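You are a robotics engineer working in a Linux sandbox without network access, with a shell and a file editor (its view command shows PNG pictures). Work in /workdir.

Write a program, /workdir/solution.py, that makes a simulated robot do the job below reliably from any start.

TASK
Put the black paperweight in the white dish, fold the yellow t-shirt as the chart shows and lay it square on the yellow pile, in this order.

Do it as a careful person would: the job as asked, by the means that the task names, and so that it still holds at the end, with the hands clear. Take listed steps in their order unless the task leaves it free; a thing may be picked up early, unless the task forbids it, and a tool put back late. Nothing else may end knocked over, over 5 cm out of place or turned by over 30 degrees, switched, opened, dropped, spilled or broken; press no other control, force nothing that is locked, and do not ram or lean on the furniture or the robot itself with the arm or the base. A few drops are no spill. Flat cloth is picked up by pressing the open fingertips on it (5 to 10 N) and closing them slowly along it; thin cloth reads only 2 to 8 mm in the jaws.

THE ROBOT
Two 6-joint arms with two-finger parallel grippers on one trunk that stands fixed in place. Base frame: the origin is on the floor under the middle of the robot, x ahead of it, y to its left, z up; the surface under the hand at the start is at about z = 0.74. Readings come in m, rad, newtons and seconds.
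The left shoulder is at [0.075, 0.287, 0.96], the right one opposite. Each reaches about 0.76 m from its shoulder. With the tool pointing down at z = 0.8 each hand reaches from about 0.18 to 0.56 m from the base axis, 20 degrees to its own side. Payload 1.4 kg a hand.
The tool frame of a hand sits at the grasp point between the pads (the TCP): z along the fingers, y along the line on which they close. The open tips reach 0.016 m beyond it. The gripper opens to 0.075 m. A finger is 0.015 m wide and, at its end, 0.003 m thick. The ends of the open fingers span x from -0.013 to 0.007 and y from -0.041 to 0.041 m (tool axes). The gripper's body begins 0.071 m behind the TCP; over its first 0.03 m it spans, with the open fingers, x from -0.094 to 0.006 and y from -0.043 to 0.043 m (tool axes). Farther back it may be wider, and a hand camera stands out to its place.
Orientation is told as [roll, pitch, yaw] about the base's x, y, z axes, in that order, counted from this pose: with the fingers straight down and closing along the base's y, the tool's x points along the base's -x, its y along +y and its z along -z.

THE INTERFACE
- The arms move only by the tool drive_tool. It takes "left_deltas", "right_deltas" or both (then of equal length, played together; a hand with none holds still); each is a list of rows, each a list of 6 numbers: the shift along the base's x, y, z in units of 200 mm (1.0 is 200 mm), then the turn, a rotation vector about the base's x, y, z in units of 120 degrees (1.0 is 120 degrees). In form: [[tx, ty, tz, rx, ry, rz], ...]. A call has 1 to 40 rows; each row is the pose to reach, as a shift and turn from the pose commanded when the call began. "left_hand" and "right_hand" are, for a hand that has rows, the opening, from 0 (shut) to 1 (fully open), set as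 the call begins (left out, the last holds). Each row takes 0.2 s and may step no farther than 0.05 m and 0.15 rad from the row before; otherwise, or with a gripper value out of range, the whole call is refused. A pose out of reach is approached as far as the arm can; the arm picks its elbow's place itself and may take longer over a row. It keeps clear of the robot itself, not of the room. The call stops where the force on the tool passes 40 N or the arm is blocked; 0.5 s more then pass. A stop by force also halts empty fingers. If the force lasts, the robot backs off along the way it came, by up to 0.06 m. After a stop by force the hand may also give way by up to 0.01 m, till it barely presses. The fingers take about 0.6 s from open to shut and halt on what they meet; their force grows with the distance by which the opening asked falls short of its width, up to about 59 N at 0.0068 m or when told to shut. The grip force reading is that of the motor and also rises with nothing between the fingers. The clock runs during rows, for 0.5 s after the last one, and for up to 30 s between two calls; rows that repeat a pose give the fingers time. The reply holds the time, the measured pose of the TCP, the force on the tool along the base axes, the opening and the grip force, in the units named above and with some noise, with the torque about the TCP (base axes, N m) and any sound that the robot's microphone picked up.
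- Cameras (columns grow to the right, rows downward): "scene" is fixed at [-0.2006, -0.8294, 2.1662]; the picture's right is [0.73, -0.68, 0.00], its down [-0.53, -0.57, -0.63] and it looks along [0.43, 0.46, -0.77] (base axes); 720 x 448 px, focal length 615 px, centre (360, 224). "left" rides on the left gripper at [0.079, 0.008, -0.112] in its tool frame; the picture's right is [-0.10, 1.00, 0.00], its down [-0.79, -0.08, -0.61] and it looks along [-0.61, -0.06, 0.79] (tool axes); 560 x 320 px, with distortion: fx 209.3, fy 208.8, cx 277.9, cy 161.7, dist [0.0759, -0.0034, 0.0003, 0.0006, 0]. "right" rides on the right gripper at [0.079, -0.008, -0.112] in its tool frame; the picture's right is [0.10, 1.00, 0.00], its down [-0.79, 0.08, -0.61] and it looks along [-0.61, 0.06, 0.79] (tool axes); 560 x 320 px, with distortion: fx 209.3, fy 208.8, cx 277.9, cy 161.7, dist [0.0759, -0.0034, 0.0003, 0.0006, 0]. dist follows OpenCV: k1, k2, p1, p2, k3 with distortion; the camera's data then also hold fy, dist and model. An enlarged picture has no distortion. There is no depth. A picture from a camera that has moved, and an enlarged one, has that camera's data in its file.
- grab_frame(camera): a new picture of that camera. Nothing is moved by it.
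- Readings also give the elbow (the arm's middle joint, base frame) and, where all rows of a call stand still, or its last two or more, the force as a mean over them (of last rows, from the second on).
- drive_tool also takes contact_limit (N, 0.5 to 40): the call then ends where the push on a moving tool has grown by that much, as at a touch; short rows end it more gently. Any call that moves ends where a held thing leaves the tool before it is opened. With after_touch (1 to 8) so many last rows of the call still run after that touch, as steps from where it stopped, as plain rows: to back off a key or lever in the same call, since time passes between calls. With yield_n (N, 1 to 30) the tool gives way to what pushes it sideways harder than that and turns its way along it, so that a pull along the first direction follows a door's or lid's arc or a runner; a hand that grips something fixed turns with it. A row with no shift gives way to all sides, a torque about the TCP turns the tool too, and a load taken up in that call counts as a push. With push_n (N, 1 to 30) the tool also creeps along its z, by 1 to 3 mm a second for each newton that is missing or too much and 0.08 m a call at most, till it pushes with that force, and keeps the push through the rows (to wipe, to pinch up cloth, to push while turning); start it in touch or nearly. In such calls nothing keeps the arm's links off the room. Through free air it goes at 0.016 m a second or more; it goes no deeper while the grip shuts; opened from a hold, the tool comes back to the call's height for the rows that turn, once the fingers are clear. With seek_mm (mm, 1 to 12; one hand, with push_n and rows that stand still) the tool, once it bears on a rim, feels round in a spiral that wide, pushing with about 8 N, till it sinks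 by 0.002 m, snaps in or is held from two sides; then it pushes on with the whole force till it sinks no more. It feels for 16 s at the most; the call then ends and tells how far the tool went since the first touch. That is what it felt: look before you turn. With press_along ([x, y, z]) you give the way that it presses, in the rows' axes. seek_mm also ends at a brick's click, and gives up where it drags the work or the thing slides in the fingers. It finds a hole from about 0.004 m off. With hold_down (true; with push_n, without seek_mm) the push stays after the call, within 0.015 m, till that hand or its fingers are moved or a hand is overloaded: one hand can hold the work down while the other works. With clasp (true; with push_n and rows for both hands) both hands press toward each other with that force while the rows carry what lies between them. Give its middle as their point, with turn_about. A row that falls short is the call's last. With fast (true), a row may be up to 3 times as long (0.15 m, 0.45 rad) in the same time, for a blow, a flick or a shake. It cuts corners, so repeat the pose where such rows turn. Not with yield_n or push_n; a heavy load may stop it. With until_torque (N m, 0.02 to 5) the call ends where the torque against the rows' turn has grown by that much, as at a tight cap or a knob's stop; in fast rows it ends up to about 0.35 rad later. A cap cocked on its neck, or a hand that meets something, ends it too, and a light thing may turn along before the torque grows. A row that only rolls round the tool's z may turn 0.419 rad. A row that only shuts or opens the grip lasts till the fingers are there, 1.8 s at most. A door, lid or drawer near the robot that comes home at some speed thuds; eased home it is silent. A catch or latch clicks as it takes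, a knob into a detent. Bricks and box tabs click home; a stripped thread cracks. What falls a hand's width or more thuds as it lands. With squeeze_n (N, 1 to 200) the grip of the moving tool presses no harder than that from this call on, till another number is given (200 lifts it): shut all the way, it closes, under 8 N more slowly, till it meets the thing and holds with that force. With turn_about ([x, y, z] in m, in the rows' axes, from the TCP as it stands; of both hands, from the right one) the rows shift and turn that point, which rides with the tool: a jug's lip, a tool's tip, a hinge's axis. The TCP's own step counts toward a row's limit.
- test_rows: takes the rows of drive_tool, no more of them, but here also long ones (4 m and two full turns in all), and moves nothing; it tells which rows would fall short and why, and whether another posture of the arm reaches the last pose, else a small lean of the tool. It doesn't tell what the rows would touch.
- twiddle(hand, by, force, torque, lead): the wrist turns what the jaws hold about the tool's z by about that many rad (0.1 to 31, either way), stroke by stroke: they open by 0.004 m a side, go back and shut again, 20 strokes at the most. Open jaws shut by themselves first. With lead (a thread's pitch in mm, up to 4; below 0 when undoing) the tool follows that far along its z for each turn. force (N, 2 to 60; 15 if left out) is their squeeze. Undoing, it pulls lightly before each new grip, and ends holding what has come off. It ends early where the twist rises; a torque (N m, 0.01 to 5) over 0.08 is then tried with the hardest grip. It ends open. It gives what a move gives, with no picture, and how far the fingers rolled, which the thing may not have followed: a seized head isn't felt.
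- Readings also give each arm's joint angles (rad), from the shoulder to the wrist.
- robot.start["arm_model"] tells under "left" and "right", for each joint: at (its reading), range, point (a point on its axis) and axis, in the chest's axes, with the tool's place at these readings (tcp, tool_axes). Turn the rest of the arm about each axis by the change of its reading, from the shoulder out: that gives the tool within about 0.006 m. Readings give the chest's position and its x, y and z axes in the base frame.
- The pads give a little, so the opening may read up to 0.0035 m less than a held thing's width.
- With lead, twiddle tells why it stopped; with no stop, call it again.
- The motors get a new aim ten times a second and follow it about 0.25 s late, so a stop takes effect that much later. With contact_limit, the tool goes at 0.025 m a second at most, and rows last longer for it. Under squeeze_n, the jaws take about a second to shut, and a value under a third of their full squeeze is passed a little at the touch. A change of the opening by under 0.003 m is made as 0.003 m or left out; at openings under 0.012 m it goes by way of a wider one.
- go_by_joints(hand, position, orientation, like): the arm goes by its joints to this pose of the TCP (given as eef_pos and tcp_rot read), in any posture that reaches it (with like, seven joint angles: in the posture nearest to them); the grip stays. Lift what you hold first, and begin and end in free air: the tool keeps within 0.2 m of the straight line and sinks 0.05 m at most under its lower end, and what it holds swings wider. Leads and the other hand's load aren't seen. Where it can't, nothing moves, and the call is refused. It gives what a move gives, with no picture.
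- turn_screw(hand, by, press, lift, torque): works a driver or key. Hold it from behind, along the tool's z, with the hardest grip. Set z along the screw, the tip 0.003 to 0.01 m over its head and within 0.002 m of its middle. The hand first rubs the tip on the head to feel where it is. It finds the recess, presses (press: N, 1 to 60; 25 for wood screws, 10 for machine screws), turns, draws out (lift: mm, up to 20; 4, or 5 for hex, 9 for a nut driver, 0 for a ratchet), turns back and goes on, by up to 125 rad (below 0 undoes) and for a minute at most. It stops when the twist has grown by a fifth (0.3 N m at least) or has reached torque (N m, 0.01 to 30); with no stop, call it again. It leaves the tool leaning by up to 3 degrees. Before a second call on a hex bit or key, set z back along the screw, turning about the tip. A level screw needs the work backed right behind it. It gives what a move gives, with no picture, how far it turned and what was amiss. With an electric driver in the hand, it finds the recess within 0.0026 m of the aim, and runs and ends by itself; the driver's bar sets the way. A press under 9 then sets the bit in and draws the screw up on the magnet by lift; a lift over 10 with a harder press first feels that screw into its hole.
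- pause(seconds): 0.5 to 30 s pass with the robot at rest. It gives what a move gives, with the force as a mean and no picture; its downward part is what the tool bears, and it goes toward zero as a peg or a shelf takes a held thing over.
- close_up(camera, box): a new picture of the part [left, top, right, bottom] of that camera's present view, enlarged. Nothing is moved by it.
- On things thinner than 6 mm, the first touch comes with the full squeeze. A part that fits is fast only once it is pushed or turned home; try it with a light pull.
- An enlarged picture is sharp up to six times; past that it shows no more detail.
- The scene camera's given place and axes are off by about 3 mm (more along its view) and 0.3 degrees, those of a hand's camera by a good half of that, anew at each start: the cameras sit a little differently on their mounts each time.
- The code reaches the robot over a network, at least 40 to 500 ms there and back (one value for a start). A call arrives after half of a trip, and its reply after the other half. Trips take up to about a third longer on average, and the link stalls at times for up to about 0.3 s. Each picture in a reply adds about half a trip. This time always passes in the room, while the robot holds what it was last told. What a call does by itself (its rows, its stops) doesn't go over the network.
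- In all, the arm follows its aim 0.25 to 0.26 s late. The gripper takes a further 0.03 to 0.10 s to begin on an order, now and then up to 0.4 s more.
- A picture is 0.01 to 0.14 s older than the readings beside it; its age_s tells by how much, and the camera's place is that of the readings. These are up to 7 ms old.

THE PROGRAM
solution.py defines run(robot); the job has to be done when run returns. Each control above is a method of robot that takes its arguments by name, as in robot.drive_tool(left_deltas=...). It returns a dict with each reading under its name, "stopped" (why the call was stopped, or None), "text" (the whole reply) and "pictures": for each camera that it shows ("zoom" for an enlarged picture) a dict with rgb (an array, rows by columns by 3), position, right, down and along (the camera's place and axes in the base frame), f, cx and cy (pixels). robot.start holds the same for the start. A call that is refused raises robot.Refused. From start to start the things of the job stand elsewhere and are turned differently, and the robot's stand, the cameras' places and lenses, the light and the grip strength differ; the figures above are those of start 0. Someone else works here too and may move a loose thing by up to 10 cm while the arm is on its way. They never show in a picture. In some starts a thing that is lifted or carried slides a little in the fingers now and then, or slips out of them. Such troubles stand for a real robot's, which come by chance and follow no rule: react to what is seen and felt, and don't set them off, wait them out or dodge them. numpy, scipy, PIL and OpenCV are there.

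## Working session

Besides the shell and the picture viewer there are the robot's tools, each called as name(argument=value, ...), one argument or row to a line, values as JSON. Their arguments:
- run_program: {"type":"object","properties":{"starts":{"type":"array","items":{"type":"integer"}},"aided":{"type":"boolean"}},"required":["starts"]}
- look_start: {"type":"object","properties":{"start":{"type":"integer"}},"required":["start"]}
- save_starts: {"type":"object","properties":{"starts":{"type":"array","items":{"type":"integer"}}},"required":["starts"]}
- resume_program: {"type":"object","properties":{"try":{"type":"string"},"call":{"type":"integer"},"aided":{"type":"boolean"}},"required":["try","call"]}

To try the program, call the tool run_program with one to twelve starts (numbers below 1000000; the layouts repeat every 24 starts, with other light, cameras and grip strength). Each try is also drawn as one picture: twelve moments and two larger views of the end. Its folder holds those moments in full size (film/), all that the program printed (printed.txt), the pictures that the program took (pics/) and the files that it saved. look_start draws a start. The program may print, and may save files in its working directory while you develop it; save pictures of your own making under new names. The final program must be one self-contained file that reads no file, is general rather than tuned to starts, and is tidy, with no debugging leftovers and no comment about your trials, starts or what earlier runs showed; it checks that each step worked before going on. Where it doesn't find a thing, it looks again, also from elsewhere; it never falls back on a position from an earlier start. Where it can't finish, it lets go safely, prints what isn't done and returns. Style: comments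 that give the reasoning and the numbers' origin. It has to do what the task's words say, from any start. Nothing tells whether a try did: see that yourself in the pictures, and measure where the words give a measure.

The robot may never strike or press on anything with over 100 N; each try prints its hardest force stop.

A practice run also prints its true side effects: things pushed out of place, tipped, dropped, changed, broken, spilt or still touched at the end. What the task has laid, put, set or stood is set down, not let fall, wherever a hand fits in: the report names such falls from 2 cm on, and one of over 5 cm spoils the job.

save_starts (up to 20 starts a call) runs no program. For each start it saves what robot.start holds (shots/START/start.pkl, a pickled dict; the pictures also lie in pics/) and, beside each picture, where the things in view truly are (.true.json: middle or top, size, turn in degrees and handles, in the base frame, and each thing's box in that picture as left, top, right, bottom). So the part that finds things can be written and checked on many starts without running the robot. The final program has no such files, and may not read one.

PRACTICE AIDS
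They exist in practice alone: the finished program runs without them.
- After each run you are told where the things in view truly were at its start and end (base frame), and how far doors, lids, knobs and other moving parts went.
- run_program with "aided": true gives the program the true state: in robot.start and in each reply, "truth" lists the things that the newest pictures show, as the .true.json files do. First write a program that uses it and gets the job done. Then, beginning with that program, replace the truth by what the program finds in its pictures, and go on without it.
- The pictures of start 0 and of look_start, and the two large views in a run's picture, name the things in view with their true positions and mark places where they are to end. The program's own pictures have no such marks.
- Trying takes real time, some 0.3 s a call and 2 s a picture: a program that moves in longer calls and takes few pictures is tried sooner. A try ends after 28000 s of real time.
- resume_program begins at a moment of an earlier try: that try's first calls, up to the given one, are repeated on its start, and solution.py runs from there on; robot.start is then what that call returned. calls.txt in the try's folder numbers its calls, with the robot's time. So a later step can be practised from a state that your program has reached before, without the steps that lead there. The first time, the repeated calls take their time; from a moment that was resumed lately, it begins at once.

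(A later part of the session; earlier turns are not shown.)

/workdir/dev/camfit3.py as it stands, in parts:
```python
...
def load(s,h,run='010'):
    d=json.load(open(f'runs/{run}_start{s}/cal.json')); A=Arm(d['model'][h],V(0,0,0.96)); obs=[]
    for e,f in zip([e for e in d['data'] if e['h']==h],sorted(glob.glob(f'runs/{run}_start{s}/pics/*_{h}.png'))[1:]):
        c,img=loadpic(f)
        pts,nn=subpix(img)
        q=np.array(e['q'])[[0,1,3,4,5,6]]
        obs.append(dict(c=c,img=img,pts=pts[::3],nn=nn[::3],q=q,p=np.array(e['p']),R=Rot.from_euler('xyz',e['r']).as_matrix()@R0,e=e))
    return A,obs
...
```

```bash
cd /workdir; cat dev/job2.py dev/job3.py
```

```text
# ---------------------------------------------------------------------------- handling cloth

def pinch(hands, grips, inward, opening, lag=0.0):
    """Takes the cloth's edge that lies between the fingers. The inner finger stays on the
    cloth while the outer one slides in under the edge, so the hand moves inward by half
    the opening. Returns whether all hands hold cloth."""
    grips = hands.come_down(grips, 0.018, opening=opening, tag='low')  #T
    if not grips or hands.move({h: [grip, grip._replace(press=6)] for h, grip in grips.items()}, speed=0.06, tag='press'):  #T
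        return False
    for share in 0.5, 1:
        closing = {h: Pose(grip.tip + (share * opening / 2 + lag) * inward, grip.axes, 6) for h, grip in grips.items()}
        if hands.move(closing, opening=(1 - share) * opening, speed=0.05, squeeze_n=30, rest=2 * (share == 1), tag='pinch'*(share==1)):  #T
            return False
    return holds_cloth(hands, grips)


def holds_cloth(hands, which):
    """Two layers read 0.0014 m and more; empty jaws read under 0.0002 m."""
    return all(hands.opening(hand) > 0.0006 for hand in which)


def let_go(hands, which, by=np.zeros(3), opening=0.025):
    """Opens while moving on by so much, which lays the gripped edge out flat, and rises."""
    hands.shift(which, by, opening=opening, speed=0.06)
    hands.shift(which, 0.06 * UP, speed=0.15)


def wipe(hands, paths, opening, press):
    """Draws the fingertips through the poses, pressing on the cloth."""
    hands.travel({hand: raised(path[0], 0.05) for hand, path in paths.items()}, opening=opening)
    hands.move({hand: [path[0]] + [pose._replace(press=press) for pose in path] + [path[-1], raised(path[-1], 0.05)]
                for hand, path in paths.items()}, speed=0.08, tag='wiped')  #T


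# ---------------------------------------------------------------------------- sides and sleeves in

# The chart's width is 0.18 m, the pile's 0.179 to 0.189. A fold bulges little past its line.
HALF_WIDTH = 0.092
CUFF_TOP, CUFF_FOOT = vec(*HALF_SHIRT[3]), vec(*HALF_SHIRT[2])
ALONG_CUFF = unit(CUFF_FOOT - CUFF_TOP)
INTO_SLEEVE = vec(-ALONG_CUFF[1], ALONG_CUFF[0])
CUFF_ANGLE = bearing(-ALONG_CUFF)
STRIP_HEIGHTS = TABLE + 0.003, TABLE + 0.006
# While the sleeve is held, the fold is a roll.
ROLL_HEIGHTS = TABLE + 0.005, TABLE + 0.014
# Places along the shirt at which its width is measured.
STATIONS = np.array([0.025, 0.07, 0.12, 0.17, 0.22, 0.27, 0.32, 0.37])
# Tilted farther with its tips on the table, a hand brings its camera down to it.
LOW_TILT = 40


def sleeve_hand(hands, shirt, side):
    """The hand with the shorter way to the farther end of the sleeve's path."""
    ends = [shirt(0.31, side * v) for v in (0.235, -0.03)]
    return min(SIDE, key=lambda hand: max(np.linalg.norm(end - hands.arm[hand].base) for end in ends))


def find_sleeve(hands, hand, shirt, side):
    """The frame of a flat shirt whose sleeve lies where this one does."""
    def sleeve(u, v):
        return (side * v > 0.172) | ((side * v > 0) & (u > 0.35))

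    target = shirt(0.3, side * 0.19)
    for distance, turn in (0.27, 0), (0.33, 25), (0.33, -25):
        view = hands.look_at(hand, target, distance, hands.arm[hand].bearing(target) + turn)
        frame, share = refit(FLAT_SHIRT, shirt, [view], sleeve)
        dbg('sleeve',hand,round(share,2),(shirt.local(frame(0.31,side*0.23))-[0.31,side*0.23])*1e3,round(frame.yaw-shirt.yaw,1))  #D
        if share > 0.5:
            return frame
    raise Trouble("a sleeve was not found lying flat")


def cuff_grip(hands, hand, sleeve, side):
    """The place on the cuff (u, v on the left half) and the pose to pinch it. Near the
    cuff's top the pull keeps the shoulder taut; lower down is easier to reach."""
    for most in LOW_TILT, 47.5:
        for along in np.arange(P['along'], 0.09, 0.01):
            place = CUFF_TOP + along * ALONG_CUFF + 0.016 * INTO_SLEEVE
            with suppress(OutOfReach):
                pose = hands.level(hand, sleeve(*place * (1, side), 0.001), sleeve.yaw + side * CUFF_ANGLE, most=most)
                dbg('along',round(along,3),'tilt',np.degrees(np.arccos(-pose.axes[2,2])).round())  #D
                return place, touching(pose)
    raise OutOfReach("a cuff is out of reach")


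def take_cuff(hands, hand, shirt, side):
    """Pinches the cuff. Returns the place held (u, v on the left half) and where it lay."""
    mirror, opening = vec(1, side), 0.03
    # The outer finger has to be down on the table; a retry tips the jaws toward it.
    for tip_over in 0, 3, -3, 5:
        sleeve = find_sleeve(hands, hand, shirt, side)
        place, grip = cuff_grip(hands, hand, sleeve, side)
        inward = sleeve(*INTO_SLEEVE * mirror) - sleeve.origin
        if pinch(hands, {hand: Pose(grip.tip, lean(bearing(inward), tip_over) @ grip.axes)}, inward, opening):
            place = place + INTO_SLEEVE * opening / 2
            return place, shirt.local(sleeve(*place * mirror)) * mirror
        let_go(hands, [hand], opening=opening)
    raise Trouble("a cuff could not be pinched")


def side_edge(edges, frame, side, stations, near=0.11):
    """How far from the middle the shirt's edge lies at each of the stations along u."""
    return np.array([near + edges.beyond(frame, u, side * near, side * 90, gate=0.07) for u in stations])


def width_at_hem(view, shirt, side, other):
    """From the rolling fold on this side to the other side's edge, which lies near other."""
    roll = side_edge(Edges([view], ROLL_HEIGHTS), shirt, side, STATIONS)
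    far = side_edge(Edges([view], SHIRT_HEIGHTS if other > 0.15 else STRIP_HEIGHTS), shirt, -side, STATIONS, other)
    dbg('watch',view.arm.name,(roll*1e3).round(),(far*1e3).round()[:5],((roll+far-other)*1e3).round()[:3])  #D
    # The edges are about straight, so a stretch that the fingers hide does not matter.
    ends = []
    for edge in roll[:5], far[:5]:
        seen = np.isfinite(edge)
        ends.append(np.polyval(np.polyfit(STATIONS[:5][seen], edge[seen], 1), 0.04) if seen.sum() > 1 else np.nan)
    return ends[0] + (other if np.isnan(ends[1]) else ends[1])


def fold_side(hands, shirt, side, line, other):
    """Draws the sleeve over to its mirror image about the fold's line; the side follows.
    Before it is let go, the other hand watches the hem's end come in to the line."""
    hand, mirror = sleeve_hand(hands, shirt, side), vec(1, side)
    watcher = LEFT if hand == RIGHT else RIGHT
    hands.park(watcher)
    place, start = take_cuff(hands, hand, shirt, side)
    radius = place[1] - line
    # The bend takes up 0.005 m. The hem's end is left too wide, as it can only be drawn in.
    end = vec(place[0] - P['end'], line - radius + 0.005)
    # The second sleeve lands on the first.
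    landing = P['land'] + 0.002 * side

    def pose(place, height, share):
        tip, yaw = shirt(*place * mirror, height), shirt.yaw + side * CUFF_ANGLE * (1 - 2 * share)
        with suppress(OutOfReach):
            return touching(hands.level(hand, tip, yaw))
        return touching(hands.leaning(hand, tip, tool_axes(yaw, 30)))

    # A low arc peels the side over; a high one would lift the body and drag it along.
    arc = (0.1, 0.13, 0.4), (0.3, 0.25, 0.8), (0.5, 0.29, 1), (0.7, 0.22, 1), (0.9, 0.08, 1), (1, 0, 1)
    path = [pose(start + share * (end - start), arch * radius + rise * landing, share) for share, arch, rise in arc]
    hands.move({hand: path}, speed=0.12, tag='over')  #T
    # The watcher keeps clear of the robot's stand, and on its own side of the other arm.
    outward = vec(1, SIDE[watcher], 1)
    post = np.maximum(shirt(0.08, SIDE[watcher] * 0.15, 0.16) * outward, (0.27, 0.02, 0)) * outward
    hands.travel({watcher: hands.leaning(watcher, post, tool_axes(shirt.yaw - SIDE[watcher] * 90, 5))},
                 opening=FULL_OPENING, rest=2)
    for _ in range(4):
        view = hands.look(watcher)
        excess = width_at_hem(view, shirt, side, other) - other - P['hemw']
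        dbg('excess',round(excess*1e3,1)); hands.draw('w',view,shirt)  #D
        if not excess > 0.004:
            break
        # A step toward the collar swings the fold, and draws its end in by up to twice as much.
        end[0] += np.clip(excess / 2, 0.004, 0.014)
        hands.move({hand: pose(end, landing, 1)}, speed=0.05, rest=1, tag='more')  #T
    hands.park(watcher)
    let_go(hands, [hand], 0.035 * (shirt(*INTO_SLEEVE * (-1, side)) - shirt.origin))
    hands.park(RIGHT)


def view_of(hands, frame, u, v=0.0):
    """A view of all the shirt's length, from over (u, v). The picture ends just left of
    what the camera aims at, so it aims to the left."""
    return hands.look_at(LEFT, frame(u, v) + (0, 0.04, 0), 0.38, (frame.yaw + 90) % 180 - 180, -12)


NECK = HALF_SHIRT[-1][0]
WIDE_GATES = 0.05, 0.03, 0.015, 0.006, 0.004


def collar(u, v):
    return (np.abs(v) < 0.07) & (u > 0.4)


def locate_shirt(hands, shirt):
    """The flat shirt, which may have been moved since it was last seen."""
    for v in 0, 0.06, -0.06:
        view = view_of(hands, shirt, 0.22, v)
        seen = rough_place(FLAT_SHIRT, view, SHIRT_HEIGHTS, shirt.yaw + np.arange(-24, 25, 4), shirt.origin, 0.15)
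        seen, share = refit(FLAT_SHIRT, seen, [view], everywhere)
        dbg('flat',shirt.local(seen.origin)*1e3,round(seen.yaw-shirt.yaw,1),round(share,2))  #D
        if share > 0.35:
            # The survey saw it from many sides, and is the better measure of an unmoved shirt.
            moved = max(np.linalg.norm(seen(u, 0) - shirt(u, 0)) for u in (0, NECK)) > 0.008
            return seen if moved else shirt
    raise Trouble("the shirt was not found lying flat")


def fold_sides(hands, shirt):
    shirt = locate_shirt(hands, shirt)
    fold_side(hands, shirt, -1, P['l1'], HALF_SHIRT[0][1])
    views = [view_of(hands, shirt, 0.22, v) for v in (-0.04, 0.1)]
    shirt, share = refit(FLAT_SHIRT, shirt, views, lambda u, v: v > -0.04)
    dbg('right edge',(side_edge(Edges(views[:1], STRIP_HEIGHTS), shirt, -1, STATIONS)*1e3).round(),round(share,2)); hands.draw('a',views[0],shirt)  #D
    fold_side(hands, shirt, 1, P['l2'], P['o2'])
    return shirt


def locate_strip(hands, strip):
    """The frame of the shirt with both sides in: from the hem's middle toward the neck."""
    views = []
    for v in 0, -0.04, 0.04:
        views.append(view_of(hands, strip, 0.22, v))
        top, share = refit(FLAT_SHIRT, strip, views, collar, WIDE_GATES)
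        edges = Edges(views, STRIP_HEIGHTS)
        left, right = (side_edge(edges, strip, side, STATIONS) for side in (1, -1))
        seen = np.isfinite(left + right)
        hem = -edges.beyond(strip, 0, 0, 180, length=0.1)
        if np.isnan(hem) and share > 0.5:
            hem = strip.local(top(NECK, 0))[0] - NECK
        dbg('strip',(left*1e3).round(),(right*1e3).round(),((left+right)*1e3).round(),round(share,2),round(hem,3))  #D
        if seen.sum() > 3 and np.isfinite(hem):
            slope, middle = np.polyfit(STATIONS[seen], (left - right)[seen] / 2, 1)
            strip = Frame(*strip(hem, middle)[:2], strip.yaw + np.degrees(slope))
            dbg('neck',strip.local(top(0.434,0))*1e3); hands.draw('b',views[-1],strip)  #D
            return strip
    raise Trouble("the shirt was not found with its sides folded in")


# ---------------------------------------------------------------------------- hem up to collar

# Nearer than this to the robot's stand, the wrists do not fit in over the hem.
HEM_PLACE = 0.235
# The hands hold the hem 0.02 m from its corners, leaning apart so that their bodies clear.
HEM_SPREAD, HEM_TILT = 0.078, 20
# Where the fold lies, from the middle of a folded shirt toward its neck.
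FOLD = PILE.corners[0, 0]


def make_room_at_hem(hands, strip):
    """Slides the shirt forward by its neck till the hem is clear of the robot's stand."""
    for _ in range(3):
        way = HEM_PLACE - strip.origin[0]
        if way < 0.006:
            return strip
        # The soft arm and the cloth's slack take up 0.008 m.
        way += 0.008
        end = strip(0.41 + way, 0, 0.002)
        pose = touching(hands.level(LEFT, end, (hands.arm[LEFT].bearing(end) + strip.yaw) / 2))
        wipe(hands, {LEFT: [Pose(pose.tip - way * strip.u, pose.axes), pose]}, FULL_OPENING, 4)
        strip = locate_strip(hands, Frame(*strip(way - 0.008, 0)[:2], strip.yaw))
    raise Trouble("the hem is too near the robot to be taken")


def hem_poses(hands, frame, u, height, spread):
    return {hand: hands.leaning(hand, frame(u, spread[hand], height), tool_axes(frame.yaw - side * 90, HEM_TILT))
            for hand, side in SIDE.items()}


def take_hem(hands, strip, opening):
    """Pinches the hem near both corners, each hand going by what its own camera sees."""
    hands.travel(hem_poses(hands, strip, 0.03, 0.1, {h: side * HEM_SPREAD for h, side in SIDE.items()}), opening=FULL_OPENING, rest=2)
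    grips = {}
    for hand, side in SIDE.items():
        view = hands.look(hand)
        edges = Edges([view], STRIP_HEIGHTS)
        hem = -np.nan_to_num(edges.beyond(strip, 0, side * 0.06, 180, gate=0.03))
        dbg('hem',hand,round(hem,3)); hands.top('hem',[view],strip,u=(-0.05,0.15),v=(-0.13,0.13),marks=[[(0,0.092),(0.43,0.092),(0.43,-0.092),(0,-0.092)]])  #D
        place = strip(hem + opening / 2, side * HEM_SPREAD, 0.002)
        grips[hand] = touching(hands.level(hand, place, strip.yaw - side * 90, HEM_TILT))
    return pinch(hands, grips, strip.u, opening)


def fold_hem(hands, strip):
    opening = 0.032
    for _ in range(3):
        if take_hem(hands, strip, opening):
            break
        let_go(hands, SIDE, -0.02 * strip.u, opening)
        hands.park(RIGHT)
        strip = locate_strip(hands, strip)
    else:
        raise Trouble("the hem could not be pinched")

    spread = {hand: strip.local(hands.where(hand).tip)[1] + side * P.get('taut',0.003) for hand, side in SIDE.items()}
    dbg('spread',spread)  #D

    def carry(frame, waypoints):
        poses = [hem_poses(hands, frame, u, height, spread) for u, height in waypoints]
        hands.move({hand: [pose[hand] for pose in poses] for hand in SIDE}, speed=0.12, rest=1, tag='hem')  #T

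    # Lifting the hem draws the shirt nearer, which brings the collar into reach.
    under = 0.26 - strip.origin[0]
    carry(strip, [(opening, 0.03), (under, 0.12), (under, P['hh'])])
    strip = Frame(*strip(under + 0.312 - NECK, 0)[:2], strip.yaw)
    for waypoints in [(0.22, 0.187), (0.3, 0.14)], [(0.36, 0.085)]:
        carry(strip, waypoints)
        views = [hands.look(hand) for hand in SIDE]
        for w in views: f,s=refit(FLAT_SHIRT, strip, [w], collar); dbg('collar',w.arm.name,strip.local(f(NECK,0))*1e3,round(f.yaw-strip.yaw,1),round(s,2))  #D
        seen, share = refit(FLAT_SHIRT, strip, views, collar)
        dbg('neck',seen(NECK,0),round(share,2))  #D
        if share > 0.4:
            strip = Frame(*(seen(NECK, 0) - NECK * strip.u)[:2], strip.yaw)
    carry(strip, [(P['hend'], 0.036)])
    let_go(hands, SIDE, 0.035 * strip.u)
    return Frame(*strip(0.215 - FOLD, 0)[:2], strip.yaw)
```

```bash
cd /workdir; cat dev/job4.py dev/dbg.py dev/e28.py dev/var.py dev/e29.py dev/build.py dev/lg.sh
```

```text
# ---------------------------------------------------------------------------- over, onto the pile

PACKAGE_HEIGHTS = TABLE + 0.008, TABLE + 0.016
OVER_PILE = PILE_TOP - TABLE


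def locate_package(hands, package):
    """The frame of the shirt with its hem up, which has the outline of those on the pile."""
    for v in 0, -0.03, 0.03:
        view = view_of(hands, package, 0, v)
        seen = rough_place(PILE, view, PACKAGE_HEIGHTS, package.yaw + np.arange(-35, 36, 5), package.origin, 0.1)
        seen, share = refit(PILE, seen, [view], everywhere, (0.02, 0.012, 0.008), PACKAGE_HEIGHTS)
        edges = Edges([view], PACKAGE_HEIGHTS)
        fold = edges.beyond(seen, FOLD, 0, 180, length=0.12, gate=0.025)
        st=[-0.08,-0.04,0,0.04,0.07]; dbg('package',(side_edge(edges,seen,1,st)*1e3).round(),(side_edge(edges,seen,-1,st)*1e3).round(),'fold',(np.array([edges.beyond(seen,FOLD,w,180,gate=0.025) for w in (-0.055,0,0.055)])*1e3).round(),round(share,2),round(seen.yaw,1)); hands.top('pk',[view],seen,u=(-0.15,0.15),v=(-0.13,0.13),z=0.012,marks=[PILE.corners])  #D
        if share > 0.5 and np.isfinite(fold):
            return Frame(*seen(-fold, 0)[:2], seen.yaw)
    raise Trouble("the shirt was not found with its hem folded up")


def locate_pile(hands):
    pile = first(piles(right_side(hands)), "pile")
    for _ in range(3):
        view = hands.look_at(RIGHT, pile(0, -0.005, 0.035), 0.39, pile.yaw + 90, -12)
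        pile, before = find_pile(view, pile.origin, 0.13), pile
        if pile is None:
            break
        if np.linalg.norm(pile.origin - before.origin) < 0.02:
            return pile
    raise Trouble("the pile was not found")


def turn_left_to_make(package, pile):
    """How far the shirt has to be turned clockwise to lie the other way than the pile."""
    return (package.yaw - pile.yaw - 90) % 360 - 90


def spin(hands, package, pile):
    """Turns the folded shirt half round on the table, under the left hand's open fingertips.
    Tipped over from there toward the robot, it lies the same way as the pile."""
    end = vec(0.39, max(0.05, pile.origin[1] + 0.27), TABLE + 0.005)
    for _ in range(3):
        start, turn = package(0, 0, 0.005), turn_left_to_make(package, pile)
        # The cloth lags the fingers by about 7 degrees.
        turn += 7 * np.sign(turn)
        middle = (hands.arm[LEFT].bearing(start) + hands.arm[LEFT].bearing(end)) / 2
        path = [hands.leaning(LEFT, start + min(1, 2 * share) * (end - start), tool_axes(middle + (0.5 - share) * turn))
                for share in np.linspace(0, 1, 7)]
        wipe(hands, {LEFT: path}, FULL_OPENING, 3)
        package = locate_package(hands, Frame(*end[:2], pile.yaw + 180))
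        if abs(turn_left_to_make(package, pile)) < 12 and np.linalg.norm(package.origin - end) < 0.03:
            return package
    raise Trouble("the folded shirt could not be turned round")


# Heading and tilt of each hand on the fold. The left one has far to reach to the pile.
FOLD_GRIP = {LEFT: (-90, 35), RIGHT: (72, 18)}


def near_stand(x):
    """The lean (degrees) that keeps a wrist ahead of the robot's stand with the tips at x."""
    return np.clip((0.235 - x) * 400, 0, 15)


def fold_poses(hands, frame, u, height, spread, pull, toe=0):
    """Both hands on the fold, which they pull this way (along u, up). The left hand's
    slanting fingers hold 0.006 m less of the cloth, so it leads by that much. To reach
    farther both lean about the fold itself: any other turn would twist the cloth."""
    lead = P['lead'] * unit(vec(*pull))
    tips = {hand: frame(u + side * lead[0], spread[hand], height + side * lead[1]) for hand, side in SIDE.items()}
    for more in np.arange(-near_stand(tips[LEFT][0]), 76, 2.5):
        poses = {hand: Pose(tips[hand], lean(frame.yaw, more) @ lean(frame.yaw - SIDE[hand] * 90, toe * P["toe"][hand]) @ tool_axes(frame.yaw + yaw, tilt))
                 for hand, (yaw, tilt) in FOLD_GRIP.items()}
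        if all(hands.arm[hand].reaches(pose) for hand, pose in poses.items()):
            return poses
    raise OutOfReach("the pile is out of reach")


def turn_onto_pile(hands, package, pile):
    opening = P['top']
    edge = Frame(*package(FOLD, 0)[:2], (package.yaw % 360) - 180)
    grips = {hand: touching(hands.level(hand, edge(-P['tc'], SIDE[hand] * P['fs'], 0.003), edge.yaw + yaw, tilt))
             for hand, (yaw, tilt) in FOLD_GRIP.items()}
    hands.travel({hand: raised(grip, 0.08) for hand, grip in grips.items()}, opening=opening)
    if not pinch(hands, grips, -edge.u, opening):
        raise Trouble("the fold could not be pinched")
    spread = {hand: edge.local(hands.where(hand).tip)[1] + side * P.get('taut2', 0.004) for hand, side in SIDE.items()}
    dbg('spread',spread)  #D

    def carry(frame, waypoints, neck, speed):
        poses = [fold_poses(hands, frame, u, height, spread, (u - neck, height)) for u, height in waypoints]
        hands.move({hand: [pose[hand] for pose in poses] for hand in SIDE}, speed=speed, rest=1, tag='carry')  #T

    carry(edge, [(-0.05, 0.06), (-0.09, 0.15), (-0.1, OVER_PILE + 0.207)], -0.1, 0.12)
    hands.look(LEFT)  #D
    carry(pile, [(0.125, OVER_PILE + 0.207)], 0.125, 0.15)
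    [hands.look(h) for h in SIDE]  #D
    carry(pile, [(u, OVER_PILE + height) for u, height in P['lay']], 0.125, 0.1)
    [hands.look(h) for h in SIDE]  #D
    let_go(hands, SIDE, -P['ft'] * pile.u, 0.04)


def smooth(hands, pile):
    """Spreads the chest with opening fingers, and pats down the fold's springy corners."""
    pose = touching(hands.level(RIGHT, pile(0.055, 0, OVER_PILE + 0.012), pile.yaw))
    hands.travel({RIGHT: raised(pose, 0.05)}, opening=0.015)
    hands.move({RIGHT: pose._replace(press=1)}, speed=0.06)
    hands.move({RIGHT: pose._replace(press=1)}, opening=0.06, rest=2)
    hands.move({RIGHT: raised(pose, 0.05)}, speed=0.1)
    hands.verdict('spread')  #D
    for v in 0.07, -0.07:
        tip = pile(-0.085, v, OVER_PILE + 0.012)
        # Near the robot's stand, the wrist has to stay ahead of the tips.
        pose = Pose(tip, lean(180, near_stand(tip[0])) @ tool_axes(pile.yaw - 90))
        hands.travel({RIGHT: raised(pose, 0.05)}, opening=0.02)
        hands.move({RIGHT: [pose._replace(press=8), raised(pose, 0.05)]}, speed=0.06)

# ---- development helpers
import time, json, pickle
np.set_printoptions(precision=4, suppress=True, linewidth=190)
KEYS = __KEYS__
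CAL = __CAL__
LOG=open('log.txt','a')
def dbg(*a): print('   ',*[np.round(x,3 if np.nanmax(np.abs(x),initial=0)<1.5 else 0) if isinstance(x,np.ndarray) else x for x in a],file=LOG,flush=True)
class Dbg(Hands):
    def __init__(s, robot):
        if CAL: robot.start.setdefault('arm_model',CAL['model']); robot.start.setdefault('chest position',[0,0,0.96])
        super().__init__(robot); s.n=0; s.pics=True; s.t0=time.time(); s.scene=robot.start.get('pictures',{}).get('scene'); s.tr={}; s.note(robot.start)
        p=np.r_[robot.start['left_eef_pos'],robot.start['right_eef_pos']]
        s.start=min(KEYS,key=lambda k:np.linalg.norm(p-KEYS[k]))
        if CAL:
            s.start=CAL['start']; s.scene=None; json.dump(CAL,open('cal.json','w'))
            for h in SIDE:
                s.arm[h].error=np.array(CAL['error'][h]); p=np.array(s.state[h+'_eef_pos']); r=list(s.state[h+'_tcp_rot'])
                s.start_from_reading(h)
                s.call('go_by_joints',hand=h,position=p.tolist(),orientation=r,like=list(s.state[h+'_joint angles']))
            s.n=0
    def note(s,r):
        for o in r.get('truth',[]):
            if o['name']=='folded yellow t-shirt' and o['centre'][2]<0.76: continue
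            s.tr[o['name']]=o
    def say(s,*a): print(*a,file=LOG,flush=True)
    def call(s, control, **kw):
        r=super().call(control,**kw); s.n+=1; s.note(r)
        if r.get('stopped'): s.say(f'   !![{s.n}] STOP',str(r['stopped'])[:200])
        for l in r['text'].split('\n'):
            if 'reach' in l or 'sound' in l or 'hear' in l or 'left the' in l: s.say(f'   !![{s.n}]',l[:260])
        return r
    def move(s, paths, tag='', **kw):
        r=super().move(paths,**kw)
        far=any(np.linalg.norm(s.where(h).tip-s.goal[h].tip)>0.016 for h in paths)
        if tag or far: s.say(f"[{s.n}] {tag or 'FAR':6} t={s.state['time']:.0f} w={time.time()-s.t0:.0f} "+' | '.join(f"{h[0]} {s.where(h).tip.round(3)} e={((s.where(h).tip-s.goal[h].tip)*1e3).round().astype(int)} {np.degrees(np.linalg.norm(turn_between(s.where(h).axes,s.goal[h].axes))):.0f}d F={np.round(s.state[h+'_wrist_force']).astype(int)} o={s.opening(h)*1e3:.1f}" for h in paths))
        return r
    def look(s,h):
        pic=s.call('grab_frame',camera=h)['pictures'][h]; a=(pic,s.angles(h),*s.reading(h))
        pickle.dump(dict(pic={k:(np.array(v) if hasattr(v,'shape') else v) for k,v in dict(pic).items()},q=a[1],tcp=a[2],tool=a[3],h=h,error=s.arm[h].error,truth=dict(s.tr),model=s.robot.start['arm_model'][h]),open(f'{s.n:03d}_{h}.pkl','wb'))
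        return View(pic,s.arm[h],*a[1:])
    def surveyed(s,S,n):
        json.dump(dict(model=s.robot.start['arm_model'],error={h:s.arm[h].error.tolist() for h in SIDE},S=[*S.origin[:2],S.yaw]),open('cal.json','w'))
        if 'yellow t-shirt' in s.tr: T=s.true_shirt(); s.say('shirt',np.r_[(S.origin-T.origin)[:2]*1e3,S.yaw-T.yaw].round(1),n)
    def things(s):
        if s.tr: s.say('    T',*[np.round(s.tr[n]['centre'],3) if n in s.tr else None for n in ('black paperweight','white dish','folded yellow t-shirt')])
    def shirt(s):
        if not s.robot.start.get('truth'): return
        s.call('grab_frame',camera='scene'); t=s.tr['yellow t-shirt']
        s.say('    TS neck',np.round(t['neck'],3),'own',np.round(t['own_corners'],3)[:,:2].tolist(),'top',t['top_z'])
    def side_cam(s,Q):
        s.aim_at=Q(0,0,0.07); s.travel({LEFT:s.leaning(LEFT,Q(0.0,0.2,0.11),tool_axes(-92,62))},opening=0.075)
    def snap(s,name,h=LEFT,half=0.17):
        tip,tool=s.where(h)[:2]; c=tip+tool@vec(0.082,0.008*SIDE[h],-0.128); d=tool.T@(s.aim_at-c); sg=SIDE[h]
        R=np.array([[-0.10*sg,1,0],[-0.79,-0.08*sg,-0.61],[-0.61,-0.06*sg,0.79]]); d=R@d; u,v,w=278+209*d[0]/d[2],162+209*d[1]/d[2],209*half/d[2]
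        s.save(name,s.call('close_up',camera=h,box=[int(max(0,u-w)),int(max(0,v-w*4/7)),int(min(560,u+w)),int(min(320,v+w*4/7))])['pictures']['zoom']['rgb'][::-1,::-1])
    def verdict(s,name=''):
        if not s.robot.start.get('truth'): return
        s.call('grab_frame',camera='scene'); t=s.tr['yellow t-shirt']; p=s.tr['folded yellow t-shirt']; Q=Frame(*p['centre'][:2],p['yaw']+90)
        c=Q.local(np.array(t['corners']))*1e3; c=c[np.argsort(np.arctan2(c[:,1],c[:,0]))]
        s.say('VERDICT',name,'corners',c.round().astype(int).tolist(),'neck',(Q.local(t['neck'])*1e3).round(),'own',(Q.local(np.array(t['own_corners']))*1e3).round().astype(int).tolist(),'top',round((t['top_z']-0.782)*1e3))
    def pile_view(s,Q):
        w=s.look_at(RIGHT, Q(0, -0.005, 0.035), 0.39, Q.yaw + 90, -12); s.top('pile',[w],Q,u=(-0.15,0.15),v=(-0.13,0.13),z=0.06,marks=[PILE.corners])
    def mark(s,name,F):
        s.say(f'MARK {name} call {s.n}'); c=json.load(open('cal.json')); c[name]=[*F.origin[:2],F.yaw]; json.dump(c,open('cal.json','w'))
    def zoom(s, p, half=0.15):
        if s.scene is None: s.scene = s.call('grab_frame',camera='scene')['pictures']['scene']
        c = s.scene
        d = np.array(p)-c['position']; z = d@c['along']
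        u = c['cx']+c['f']*(d@c['right'])/z; v = c['cy']+c['f']*(d@c['down'])/z; w = c['f']*half/z
        try: s.save('z',s.call('close_up', camera='scene', box=[int(max(0,u-w*1.3)), int(max(0,v-w)), int(min(720,u+w*1.3)), int(min(448,v+w))])['pictures']['zoom']['rgb'])
        except Exception as e: s.say('zoom',e)
    def tips(s,h,name=None):
        p=s.call('close_up',camera=h,box=[170,60,390,200])['pictures']['zoom']
        if name: s.save(name,p['rgb'])
    def save(s,name,rgb): cv2.imwrite(f'{s.n:03d}_{name}.png',np.clip(rgb*min(2.5,max(1,215/np.percentile(rgb,97))),0,255).astype(np.uint8)[...,::-1])
    def true_shirt(s):
        c=np.array(s.tr['yellow t-shirt']['own_corners']); o=(c[0]+c[1])/2; return Frame(o[0],o[1],bearing((c[2]+c[3])/2-o))
    def draw(s,name,w,S): s.top(name,[w],S,marks=[[(0,0.091),(0.43,0.091),(0.43,-0.091),(0,-0.091)]],u=(-0.03,0.47),v=(-0.125,0.125))
    def top(s,name,views,F,u=(-0.05,0.5),v=(-0.28,0.28),z=0.005,marks=()):
        U,W=np.meshgrid(np.arange(u[1],u[0],-0.001),np.arange(v[1],v[0],-0.001),indexing='ij')
        P=F.origin+U[...,None]*F.u+W[...,None]*F.v+z*UP; out=[]
        for w in views:
            im=np.clip(sample(w.rgb,w.pixels(P)),0,255).astype(np.uint8)
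            for m in marks: cv2.polylines(im,[np.array([((v[1]-b)*1e3,(u[1]-a)*1e3) for a,b in m]).round().astype(np.int32)],True,(200,0,0),1)
            out.append(im)
        s.save(name,np.hstack(out))
P=dict(hemw=0.085,l1=0.095,l2=0.097,o2=0.091,lead=0.003,along=0.04,land=0.018,end=0.004,sarc=0.42,line=0.092,sp=4,hh=0.19,hend=0.39,top=0.045,tc=0.016,ft=0.02,fs=0.07,lay=[(0.125,0.195),(0.085,0.18),(0.035,0.145),(-0.015,0.10),(-0.055,0.055),(-0.088,0.028)])

def main(robot):
    b=Dbg(robot); S=survey(b); b.park(LEFT); put_weight_in_dish(b); b.things(); b.park(RIGHT); b.mark('shirt',S)
    S=fold_sides(b,S); S=locate_strip(b,S); S=make_room_at_hem(b,S); b.shirt(); b.mark('strip',S)
    S=fold_hem(b,S); b.shirt(); b.park(RIGHT); F=locate_package(b,S); b.park(LEFT); Q=locate_pile(b); b.park(RIGHT); b.mark('pack',F); b.mark('pile',Q)
    F=spin(b,F,Q); b.mark('spun',F)
    turn_onto_pile(b,F,Q); b.verdict('laid'); b.side_cam(Q); b.pile_view(Q); b.mark('laid',Q); b.snap('laid',half=0.15)
VAR=dict(lag=0.012,toe={LEFT:25,RIGHT:8},fs=0.055)

def own(b,F,tag):
    b.call('grab_frame',camera='scene'); t=b.tr['yellow t-shirt']; o=np.array(t['own_corners'][:2]+[t['neck']])
    c=(b.where(LEFT).tip+b.where(RIGHT).tip)/2; L=np.c_[F.local(o)-F.local(c),o[:,2]-TABLE]
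    b.say('OWN',tag,round((c[2]-TABLE)*1e3),(L*1e3).round().astype(int).tolist())
def take_fold(hands,package,grip=FOLD_GRIP):
    opening = P['top']; edge = Frame(*package(FOLD, 0)[:2], (package.yaw % 360) - 180)
    grips = {hand: touching(hands.level(hand, edge(-P['tc'], SIDE[hand] * P['fs'], 0.003), edge.yaw + yaw, tilt)) for hand, (yaw, tilt) in grip.items()}
    hands.travel({hand: raised(grip, 0.08) for hand, grip in grips.items()}, opening=opening); own(hands,edge,'before')
    pinch(hands, grips, -edge.u, opening, P['lag'])
    return edge,{hand: edge.local(hands.where(hand).tip)[1] + side * P.get('taut2', 0.004) for hand, side in SIDE.items()}
def main(robot):
    P.update(VAR)
    b=Dbg(robot); F=Frame(*CAL['spun']); Q=Frame(*CAL['pile']); E,spread=take_fold(b,F); own(b,E,'pinched')
    def go(F,way,neck,speed=0.12):
        poses=[fold_poses(b,F,u,h,spread,(u-neck,h),toe) for u,h,toe in way]
        b.move({k:[p[k] for p in poses] for k in SIDE},speed=speed,rest=1); own(b,F,'')
    go(E,[(-0.05,0.06,0.5),(-0.09,0.15,1),(-0.1,0.26,1)],-0.1)
    go(Q,[(0.125,OVER_PILE+0.215,1)],0.125,0.15)
    lay=[(u,OVER_PILE+h,t) for (u,h),t in zip(P['lay'],(1,1,1,0.7,0.3,0))]
    go(Q,lay[:3],0.125,0.1); go(Q,lay[3:],0.125,0.1)
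    let_go(b, SIDE, -P['ft'] * Q.u, 0.04); b.verdict('laid'); b.side_cam(Q); b.pile_view(Q); b.snap('laid',half=0.15)
import sys,glob,pickle,os,json
K={}
for d in glob.glob('/workdir/shots/*/start.pkl'):
    st=pickle.load(open(d,'rb')); K[int(d.split('/')[-2])]=list(st['left_eef_pos'])+list(st['right_eef_pos'])
names=[a for a in sys.argv[1:] if not a.startswith('@')]; cal=[a[1:] for a in sys.argv[1:] if a.startswith('@')]
C=dict(json.load(open(f'/workdir/runs/{cal[0]}/cal.json')),start=int(cal[0].split('start')[1])) if cal else None
s=''.join(open(f'/workdir/dev/{n}.py').read() for n in names).replace('__KEYS__',repr(K)).replace('__CAL__',repr(C))
if 'def main(' in s: s+='''
def run(robot):
    try: main(robot)
    except Exception:
        import traceback; open('log.txt','a').write('CRASH '+traceback.format_exc())
'''
compile(s,'solution.py','exec'); open('/workdir/solution.py','w').write(s)
#!/bin/bash
# usage: lg.sh run 'regex' [starts]
r=$1; p=$2; shift; shift
if [ $# = 0 ]; then ds=$(ls -d /workdir/runs/${r}_start* | sort -V); else ds=$(for s in "$@"; do echo /workdir/runs/${r}_start$s; done); fi
for d in $ds; do echo "== ${d##*start}"; grep -hE "$p|!!|^<run|^[A-Za-z]*Error" $d/log.txt | sed 's/\.\([] ]\)/\1/g; s/  */ /g; s/\[ /[/g; s/nan/-/g; s/, /,/g; s/approached as far as the arm can: //' | cut -c1-170; done
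```

```bash
cd /workdir; ls runs | tail -14; for r in 045 046 047; do for d in runs/${r}_*; do echo "== $d"; grep -hE "OWN|VERD" $d/log.txt | sed 's/, /,/g' | cut -c1-190; done; done; dev/lg.sh 044 'excess|right edge|strip \[|VERD|TS neck' | cut -c1-200
```

```text
043_start7
043_start8
043_start9
044_start1
044_start10
044_start11
044_start2
044_start24
044_start3
044_start4
044_start9
045_start9
046_start9
047_start9
== runs/045_start9
OWN pinched 10 [[-153,74,25],[-165,-54,36],[-177,3,2]]
OWN  60 [[-143,74,25],[-157,-55,29],[-167,4,2]]
OWN  151 [[-74,83,21],[-100,-46,17],[-91,12,2]]
OWN  179 [[-34,88,13],[-67,-42,13],[-48,4,2]]
OWN  209 [[-30,93,42],[-43,-36,14],[4,-2,3]]
OWN  248 [[-24,90,79],[-34,-37,47],[14,-7,42]]
OWN sp-0.015 246 [[-31,88,80],[-32,-36,42],[11,-10,37]]
OWN sp0.006 250 [[-19,93,81],[-29,-45,41],[12,-4,42]]
OWN sp0 248 [[-19,92,80],[-27,-46,41],[7,-6,42]]
OWN yaw20 248 [[-35,92,82],[-28,-42,39],[4,-4,40]]
OWN yaw-20 247 [[-14,91,76],[-28,-48,40],[4,-10,40]]
OWN yaw0 248 [[-21,96,79],[-27,-46,38],[9,-5,40]]
OWN roll15 246 [[-15,104,78],[-32,-62,43],[18,-11,46]]
OWN roll-15 247 [[-21,80,73],[-20,-35,40],[39,-8,41]]
OWN roll0 247 [[-22,92,75],[-28,-50,39],[22,-9,40]]
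OWN lean35 248 [[-2,96,72],[2,-46,34],[46,-5,45]]
OWN lean0 247 [[-29,96,75],[-36,-52,39],[11,-13,38]]
== runs/046_start9
OWN before 85 [[-182,51,24],[-173,-70,31],[-191,-2,2]]
OWN pinched 11 [[-159,64,24],[-159,-61,34],[-174,4,2]]
OWN  256 [[-42,69,85],[-35,-35,48],[14,-7,48]]
OWN  248 [[-15,82,74],[-32,-21,43],[25,-7,47]]
OWN  186 [[38,86,48],[58,-30,43],[87,-10,3]]
OWN  73 [[136,116,19],[161,-39,55],[187,-12,43]]
VERDICT laid corners [[-108,-78],[89,-109],[97,89],[-105,89]] neck [101. -13.] own [[50,114],[75,-41],[58,28],[41,-40]] top 34
== runs/047_start9
OWN before 84 [[-181,50,24],[-172,-71,31],[-190,-3,2]]
OWN pinched 11 [[-155,64,25],[-156,-56,38],[-173,6,2]]
OWN  260 [[-47,63,100],[-41,-46,52],[1,-9,53]]
OWN  250 [[-13,67,81],[-20,-32,43],[22,-2,50]]
OWN  186 [[30,58,44],[65,-35,43],[96,-13,6]]
OWN  74 [[146,76,51],[164,-52,46],[187,-17,43]]
VERDICT laid corners [[-109,-78],[98,-99],[111,52],[-106,80]] neck [104. -20.] own [[62,74],[81,-55],[46,48],[16,-38]] top 42
== 1
 excess 46.2
 excess 25.4
 excess 12.4
 excess -5.2
 right edge [85 82 82 81 81 82 85 88] 0.92
 excess 9.3
 excess 8.7
 excess -9.0
 strip [85 86 87 87 88 89 93 92] [85 - 82 82 82 83 83 85] [170 - 169 168 170 172 176 178] 1.0 0.004
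 strip [76 78 78 78 78 78 80 80] [93 - 93 93 94 95 95 98] [169 - 171 171 173 173 175 178] 1.0 -0.0
 TS neck [0.671 0.142 0.742] own [[0.251,0.07],[0.247,0.206],[0.589,0.076],[0.596,0.193]] top 0.767
 TS neck [0.575 0.143 0.742] own [[0.556,0.096],[0.546,0.217],[0.494,0.077],[0.501,0.195]] top 0.792
VERDICT laid corners [[-110,-75],[82,-106],[101,84],[-108,85]] neck [100 -18] own [[52,49],[63,-60],[32,50],[54,-47]] top 35
== 2
 excess 45.3
 excess 26.9
 excess 13.4
 excess 2.1
 right edge [94 94 93 92 90 88 90 92] 0.69
 excess 26.5
 excess 10.0
 excess 8.3
 excess -6.1
 strip [78 80 82 84 85 84 83 84] [93 - 94 94 94 94 - 99] [171 - 176 178 179 178 - 183] 1.0 0.0
 strip [82 84 86 86 87 86 85 85] [87 - 91 92 92 92 - 97] [169 - 177 178 179 178 - 182] 1.0 0.008
 TS neck [0.679 0.142 0.742] own [[0.253,0.089],[0.263,0.223],[0.594,0.073],[0.611,0.161]] top 0.767
 TS neck [0.577 0.147 0.742] own [[0.561,0.103],[0.554,0.208],[0.493,0.077],[0.511,0.167]] top 0.788
 !![131] STOP stopped in row 2 (left hand): the held thing left the tool; the commanded pose is now the measured one
 !![131] stopped in row 2 (left hand): the held thing left the tool; the commanded pose is now the measured one
<run_path>.Trouble: the fold could not be pinched
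== 3
 excess 34.6
 excess 10.6
 excess -
 right edge [97 94 91 90 87 83 81 79] 0.94
 excess 28.4
 excess 3.6
 strip [86 85 84 82 81 79 80 80] [96 - 94 95 96 93 - 89] [182 - 178 177 176 172 - 169] 1.0 0.009
 strip [88 87 86 85 83 82 82 81] [93 - 92 93 93 90 - 88] [180 - 179 177 176 172 - 169] 1.0 -0.001
 TS neck [0.668 0.143 0.742] own [[0.237,0.093],[0.253,0.245],[0.58,0.081],[0.578,0.173]] top 0.768
 TS neck [0.576 0.147 0.742] own [[0.568,0.116],[0.558,0.236],[0.485,0.087],[0.49,0.184]] top 0.796
VERDICT laid corners [[-107,-78],[86,-111],[97,99],[-110,95]] neck [106 7] own [[73,123],[65,-57],[73,20],[29,-38]] top 35
== 4
 excess 21.1
 excess 17.0
 excess 12.8
 excess 1.7
 right edge [87 81 80 80 81 83 85 91] 0.93
 excess -3.7
 strip [98 97 97 95 94 92 92 93] [85 82 86 88 89 90 90 93] [183 179 183 183 184 182 182 186] 1.0 0.006
 strip [86 87 88 88 88 88 87 88] [97 - 95 97 98 98 97 99] [183 - 184 185 186 185 183 186] 1.0 0.007
 TS neck [0.674 0.083 0.742] own [[0.251,0.007],[0.252,0.145],[0.584,0.027],[0.579,0.113]] top 0.767
 TS neck [0.585 0.08 0.742] own [[0.564,0.011],[0.563,0.128],[0.501,0.025],[0.492,0.112]] top 0.786
VERDICT laid corners [[-110,-87],[97,-100],[106,92],[-105,90]] neck [112 -9] own [[67,122],[48,-61],[41,36],[44,-40]] top 33
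== 9
 excess 22.9
 excess 11.0
 excess 2.0
 right edge [98 94 93 91 87 84 84 83] 0.94
 excess 30.0
 excess 7.1
 excess -0.7
 strip [77 80 83 86 90 91 93 97] [98 - 91 90 86 82 79 75] [175 - 174 176 176 173 173 172] 1.0 0.003
 TS neck [0.678 0.146 0.742] own [[0.257,0.058],[0.264,0.201],[0.602,0.073],[0.59,0.169]] top 0.767
 TS neck [0.572 0.15 0.742] own [[0.563,0.096],[0.545,0.223],[0.494,0.078],[0.485,0.175]] top 0.795
VERDICT laid corners [[-99,-77],[91,-109],[97,97],[-107,82]] neck [108 -13] own [[62,114],[87,-15],[63,24],[65,-24]] top 34
== 10
 excess 26.7
 excess 21.7
 excess 21.7
 excess 22.3
 right edge [106 98 94 94 94 95 97 99] 0.86
 excess 30.8
 excess 24.9
 excess 25.9
 excess 28.4
 strip [- 101 95 89 85 81 77 77] [- - 100 102 107 110 - 119] [- - 195 192 191 191 - 196] 1.0 0.036
 TS neck [0.713 0.106 0.742] own [[0.294,-0.005],[0.294,0.171],[0.648,0.068],[0.635,0.1]] top 0.775
 TS neck [0.574 0.095 0.742] own [[0.562,0.015],[0.543,0.17],[0.506,0.059],[0.494,0.091]] top 0.779
VERDICT laid corners [[-109,-83],[108,-104],[118,90],[-82,88]] neck [119 -17] own [[103,63],[62,-49],[50,1],[66,-7]] top 38
== 11
 excess 41.8
 excess 18.6
 excess 13.4
 excess 0.7
 right edge [88 85 87 86 85 85 84 82] 0.89
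 excess 20.4
 excess -7.7
 strip [85 85 86 86 87 87 90 92] [88 85 86 85 84 84 84 83] [172 170 172 171 170 172 174 176] 1.0 0.005
 strip [78 79 80 79 79 79 79 80] [94 - 94 94 94 94 93 94] [172 - 174 173 173 173 173 175] 1.0 0.009
 TS neck [0.68 0.143 0.742] own [[0.258,0.061],[0.257,0.205],[0.604,0.09],[0.605,0.16]] top 0.773
 TS neck [0.581 0.142 0.742] own [[0.565,0.093],[0.551,0.21],[0.509,0.085],[0.508,0.16]] top 0.786
VERDICT laid corners [[-108,-76],[88,-101],[94,109],[-106,86]] neck [103 9] own [[65,78],[62,-63],[54,31],[51,-34]] top 35
== 24
 excess 28.4
 excess 12.1
 excess -2.4
 right edge [88 85 87 88 88 87 90 93] 0.93
 excess 27.3
 excess 9.6
 excess 2.0
 strip [98 96 94 92 90 88 85 82] [87 87 92 95 97 97 98 100] [186 183 186 186 186 185 183 182] 1.0 0.008
 TS neck [0.701 0.139 0.742] own [[0.288,0.051],[0.279,0.204],[0.612,0.078],[0.629,0.15]] top 0.773
 TS neck [0.576 0.143 0.742] own [[0.567,0.077],[0.556,0.207],[0.489,0.081],[0.506,0.154]] top 0.785
VERDICT laid corners [[-112,-86],[97,-84],[91,99],[-111,89]] neck [99 7] own [[61,51],[72,-60],[24,38],[39,-19]] top 33
```

```bash
cd /workdir; python3 - <<'E'
import json,glob
for f in glob.glob('shots/1/pics/*scene*.true.json'):
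    d=json.load(open(f)); 
    for o in (d if isinstance(d,list) else d.get('things',d)):
        if 'shirt' in str(o.get('name')): print(o)
E
cat dev/grid.py; python3 dev/grid.py 044 '*_b.png,*_pk.png,*_pile.png' 330 1 3 9 11
```

```text
{'name': 'yellow t-shirt', 'centre': [0.426, 0.14, 0.742], 'corners': [[0.195, -0.027, 0.742], [0.541, -0.113, 0.743], [0.541, 0.392, 0.743], [0.195, 0.306, 0.742]], 'top_z': 0.748, 'own_corners': [[0.195, -0.027, 0.742], [0.195, 0.306, 0.742], [0.541, 0.392, 0.743], [0.541, -0.113, 0.743]], 'lies_open': 1.0, 'neck': [0.629, 0.14, 0.742], 'box': [203, 173, 406, 272]}
{'name': 'folded yellow t-shirt', 'centre': [0.318, -0.255, 0.771], 'size': [0.189, 0.229, 0.021], 'yaw': -90.0, 'tilt': 0, 'foot_top_z': [0.761, 0.782], 'box': [304, 271, 437, 357]}
{'name': 'folded yellow t-shirt', 'centre': [0.316, -0.252, 0.75], 'size': [0.189, 0.229, 0.021], 'yaw': -92.0, 'tilt': 0, 'foot_top_z': [0.738, 0.762], 'box': [360, 322, 432, 360]}
import sys,glob,cv2,numpy as np,os
# usage: grid.py run 'pattern' height [starts...]  : one row per start
run,pat,H=sys.argv[1],sys.argv[2].split(','),int(sys.argv[3]); W=1900
ds=[f'/workdir/runs/{run}_start{s}' for s in sys.argv[4:]] or sorted(glob.glob(f'/workdir/runs/{run}_*'))
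ims=[]
for d in ds:
    for f in sorted(sum((glob.glob(d+'/'+p) for p in pat),[])):
        im=cv2.imread(f); s=H/im.shape[0]; im=cv2.resize(im,None,fx=s,fy=s,interpolation=cv2.INTER_AREA)[:H]
        t=d.split('start')[-1]+':'+os.path.basename(f)[:-4]
        cv2.putText(im,t,(3,14),0,0.5,(255,255,255),3);cv2.putText(im,t,(3,14),0,0.5,(0,0,200),1); ims.append(im)
rows=[];cur=[]
for im in ims:
    if sum(i.shape[1] for i in cur)+im.shape[1]>W: rows.append(cur);cur=[]
    cur.append(im)
rows.append(cur); w=max(sum(i.shape[1] for i in r) for r in rows); out=np.zeros((H*len(rows),w,3),np.uint8)
for k,r in enumerate(rows):
    x=0
    for im in r: out[k*H:k*H+im.shape[0],x:x+im.shape[1]]=im; x+=im.shape[1]
cv2.imwrite('/tmp/sheet.png',out); print(out.shape,len(ims))
(990, 1804, 3) 19
```

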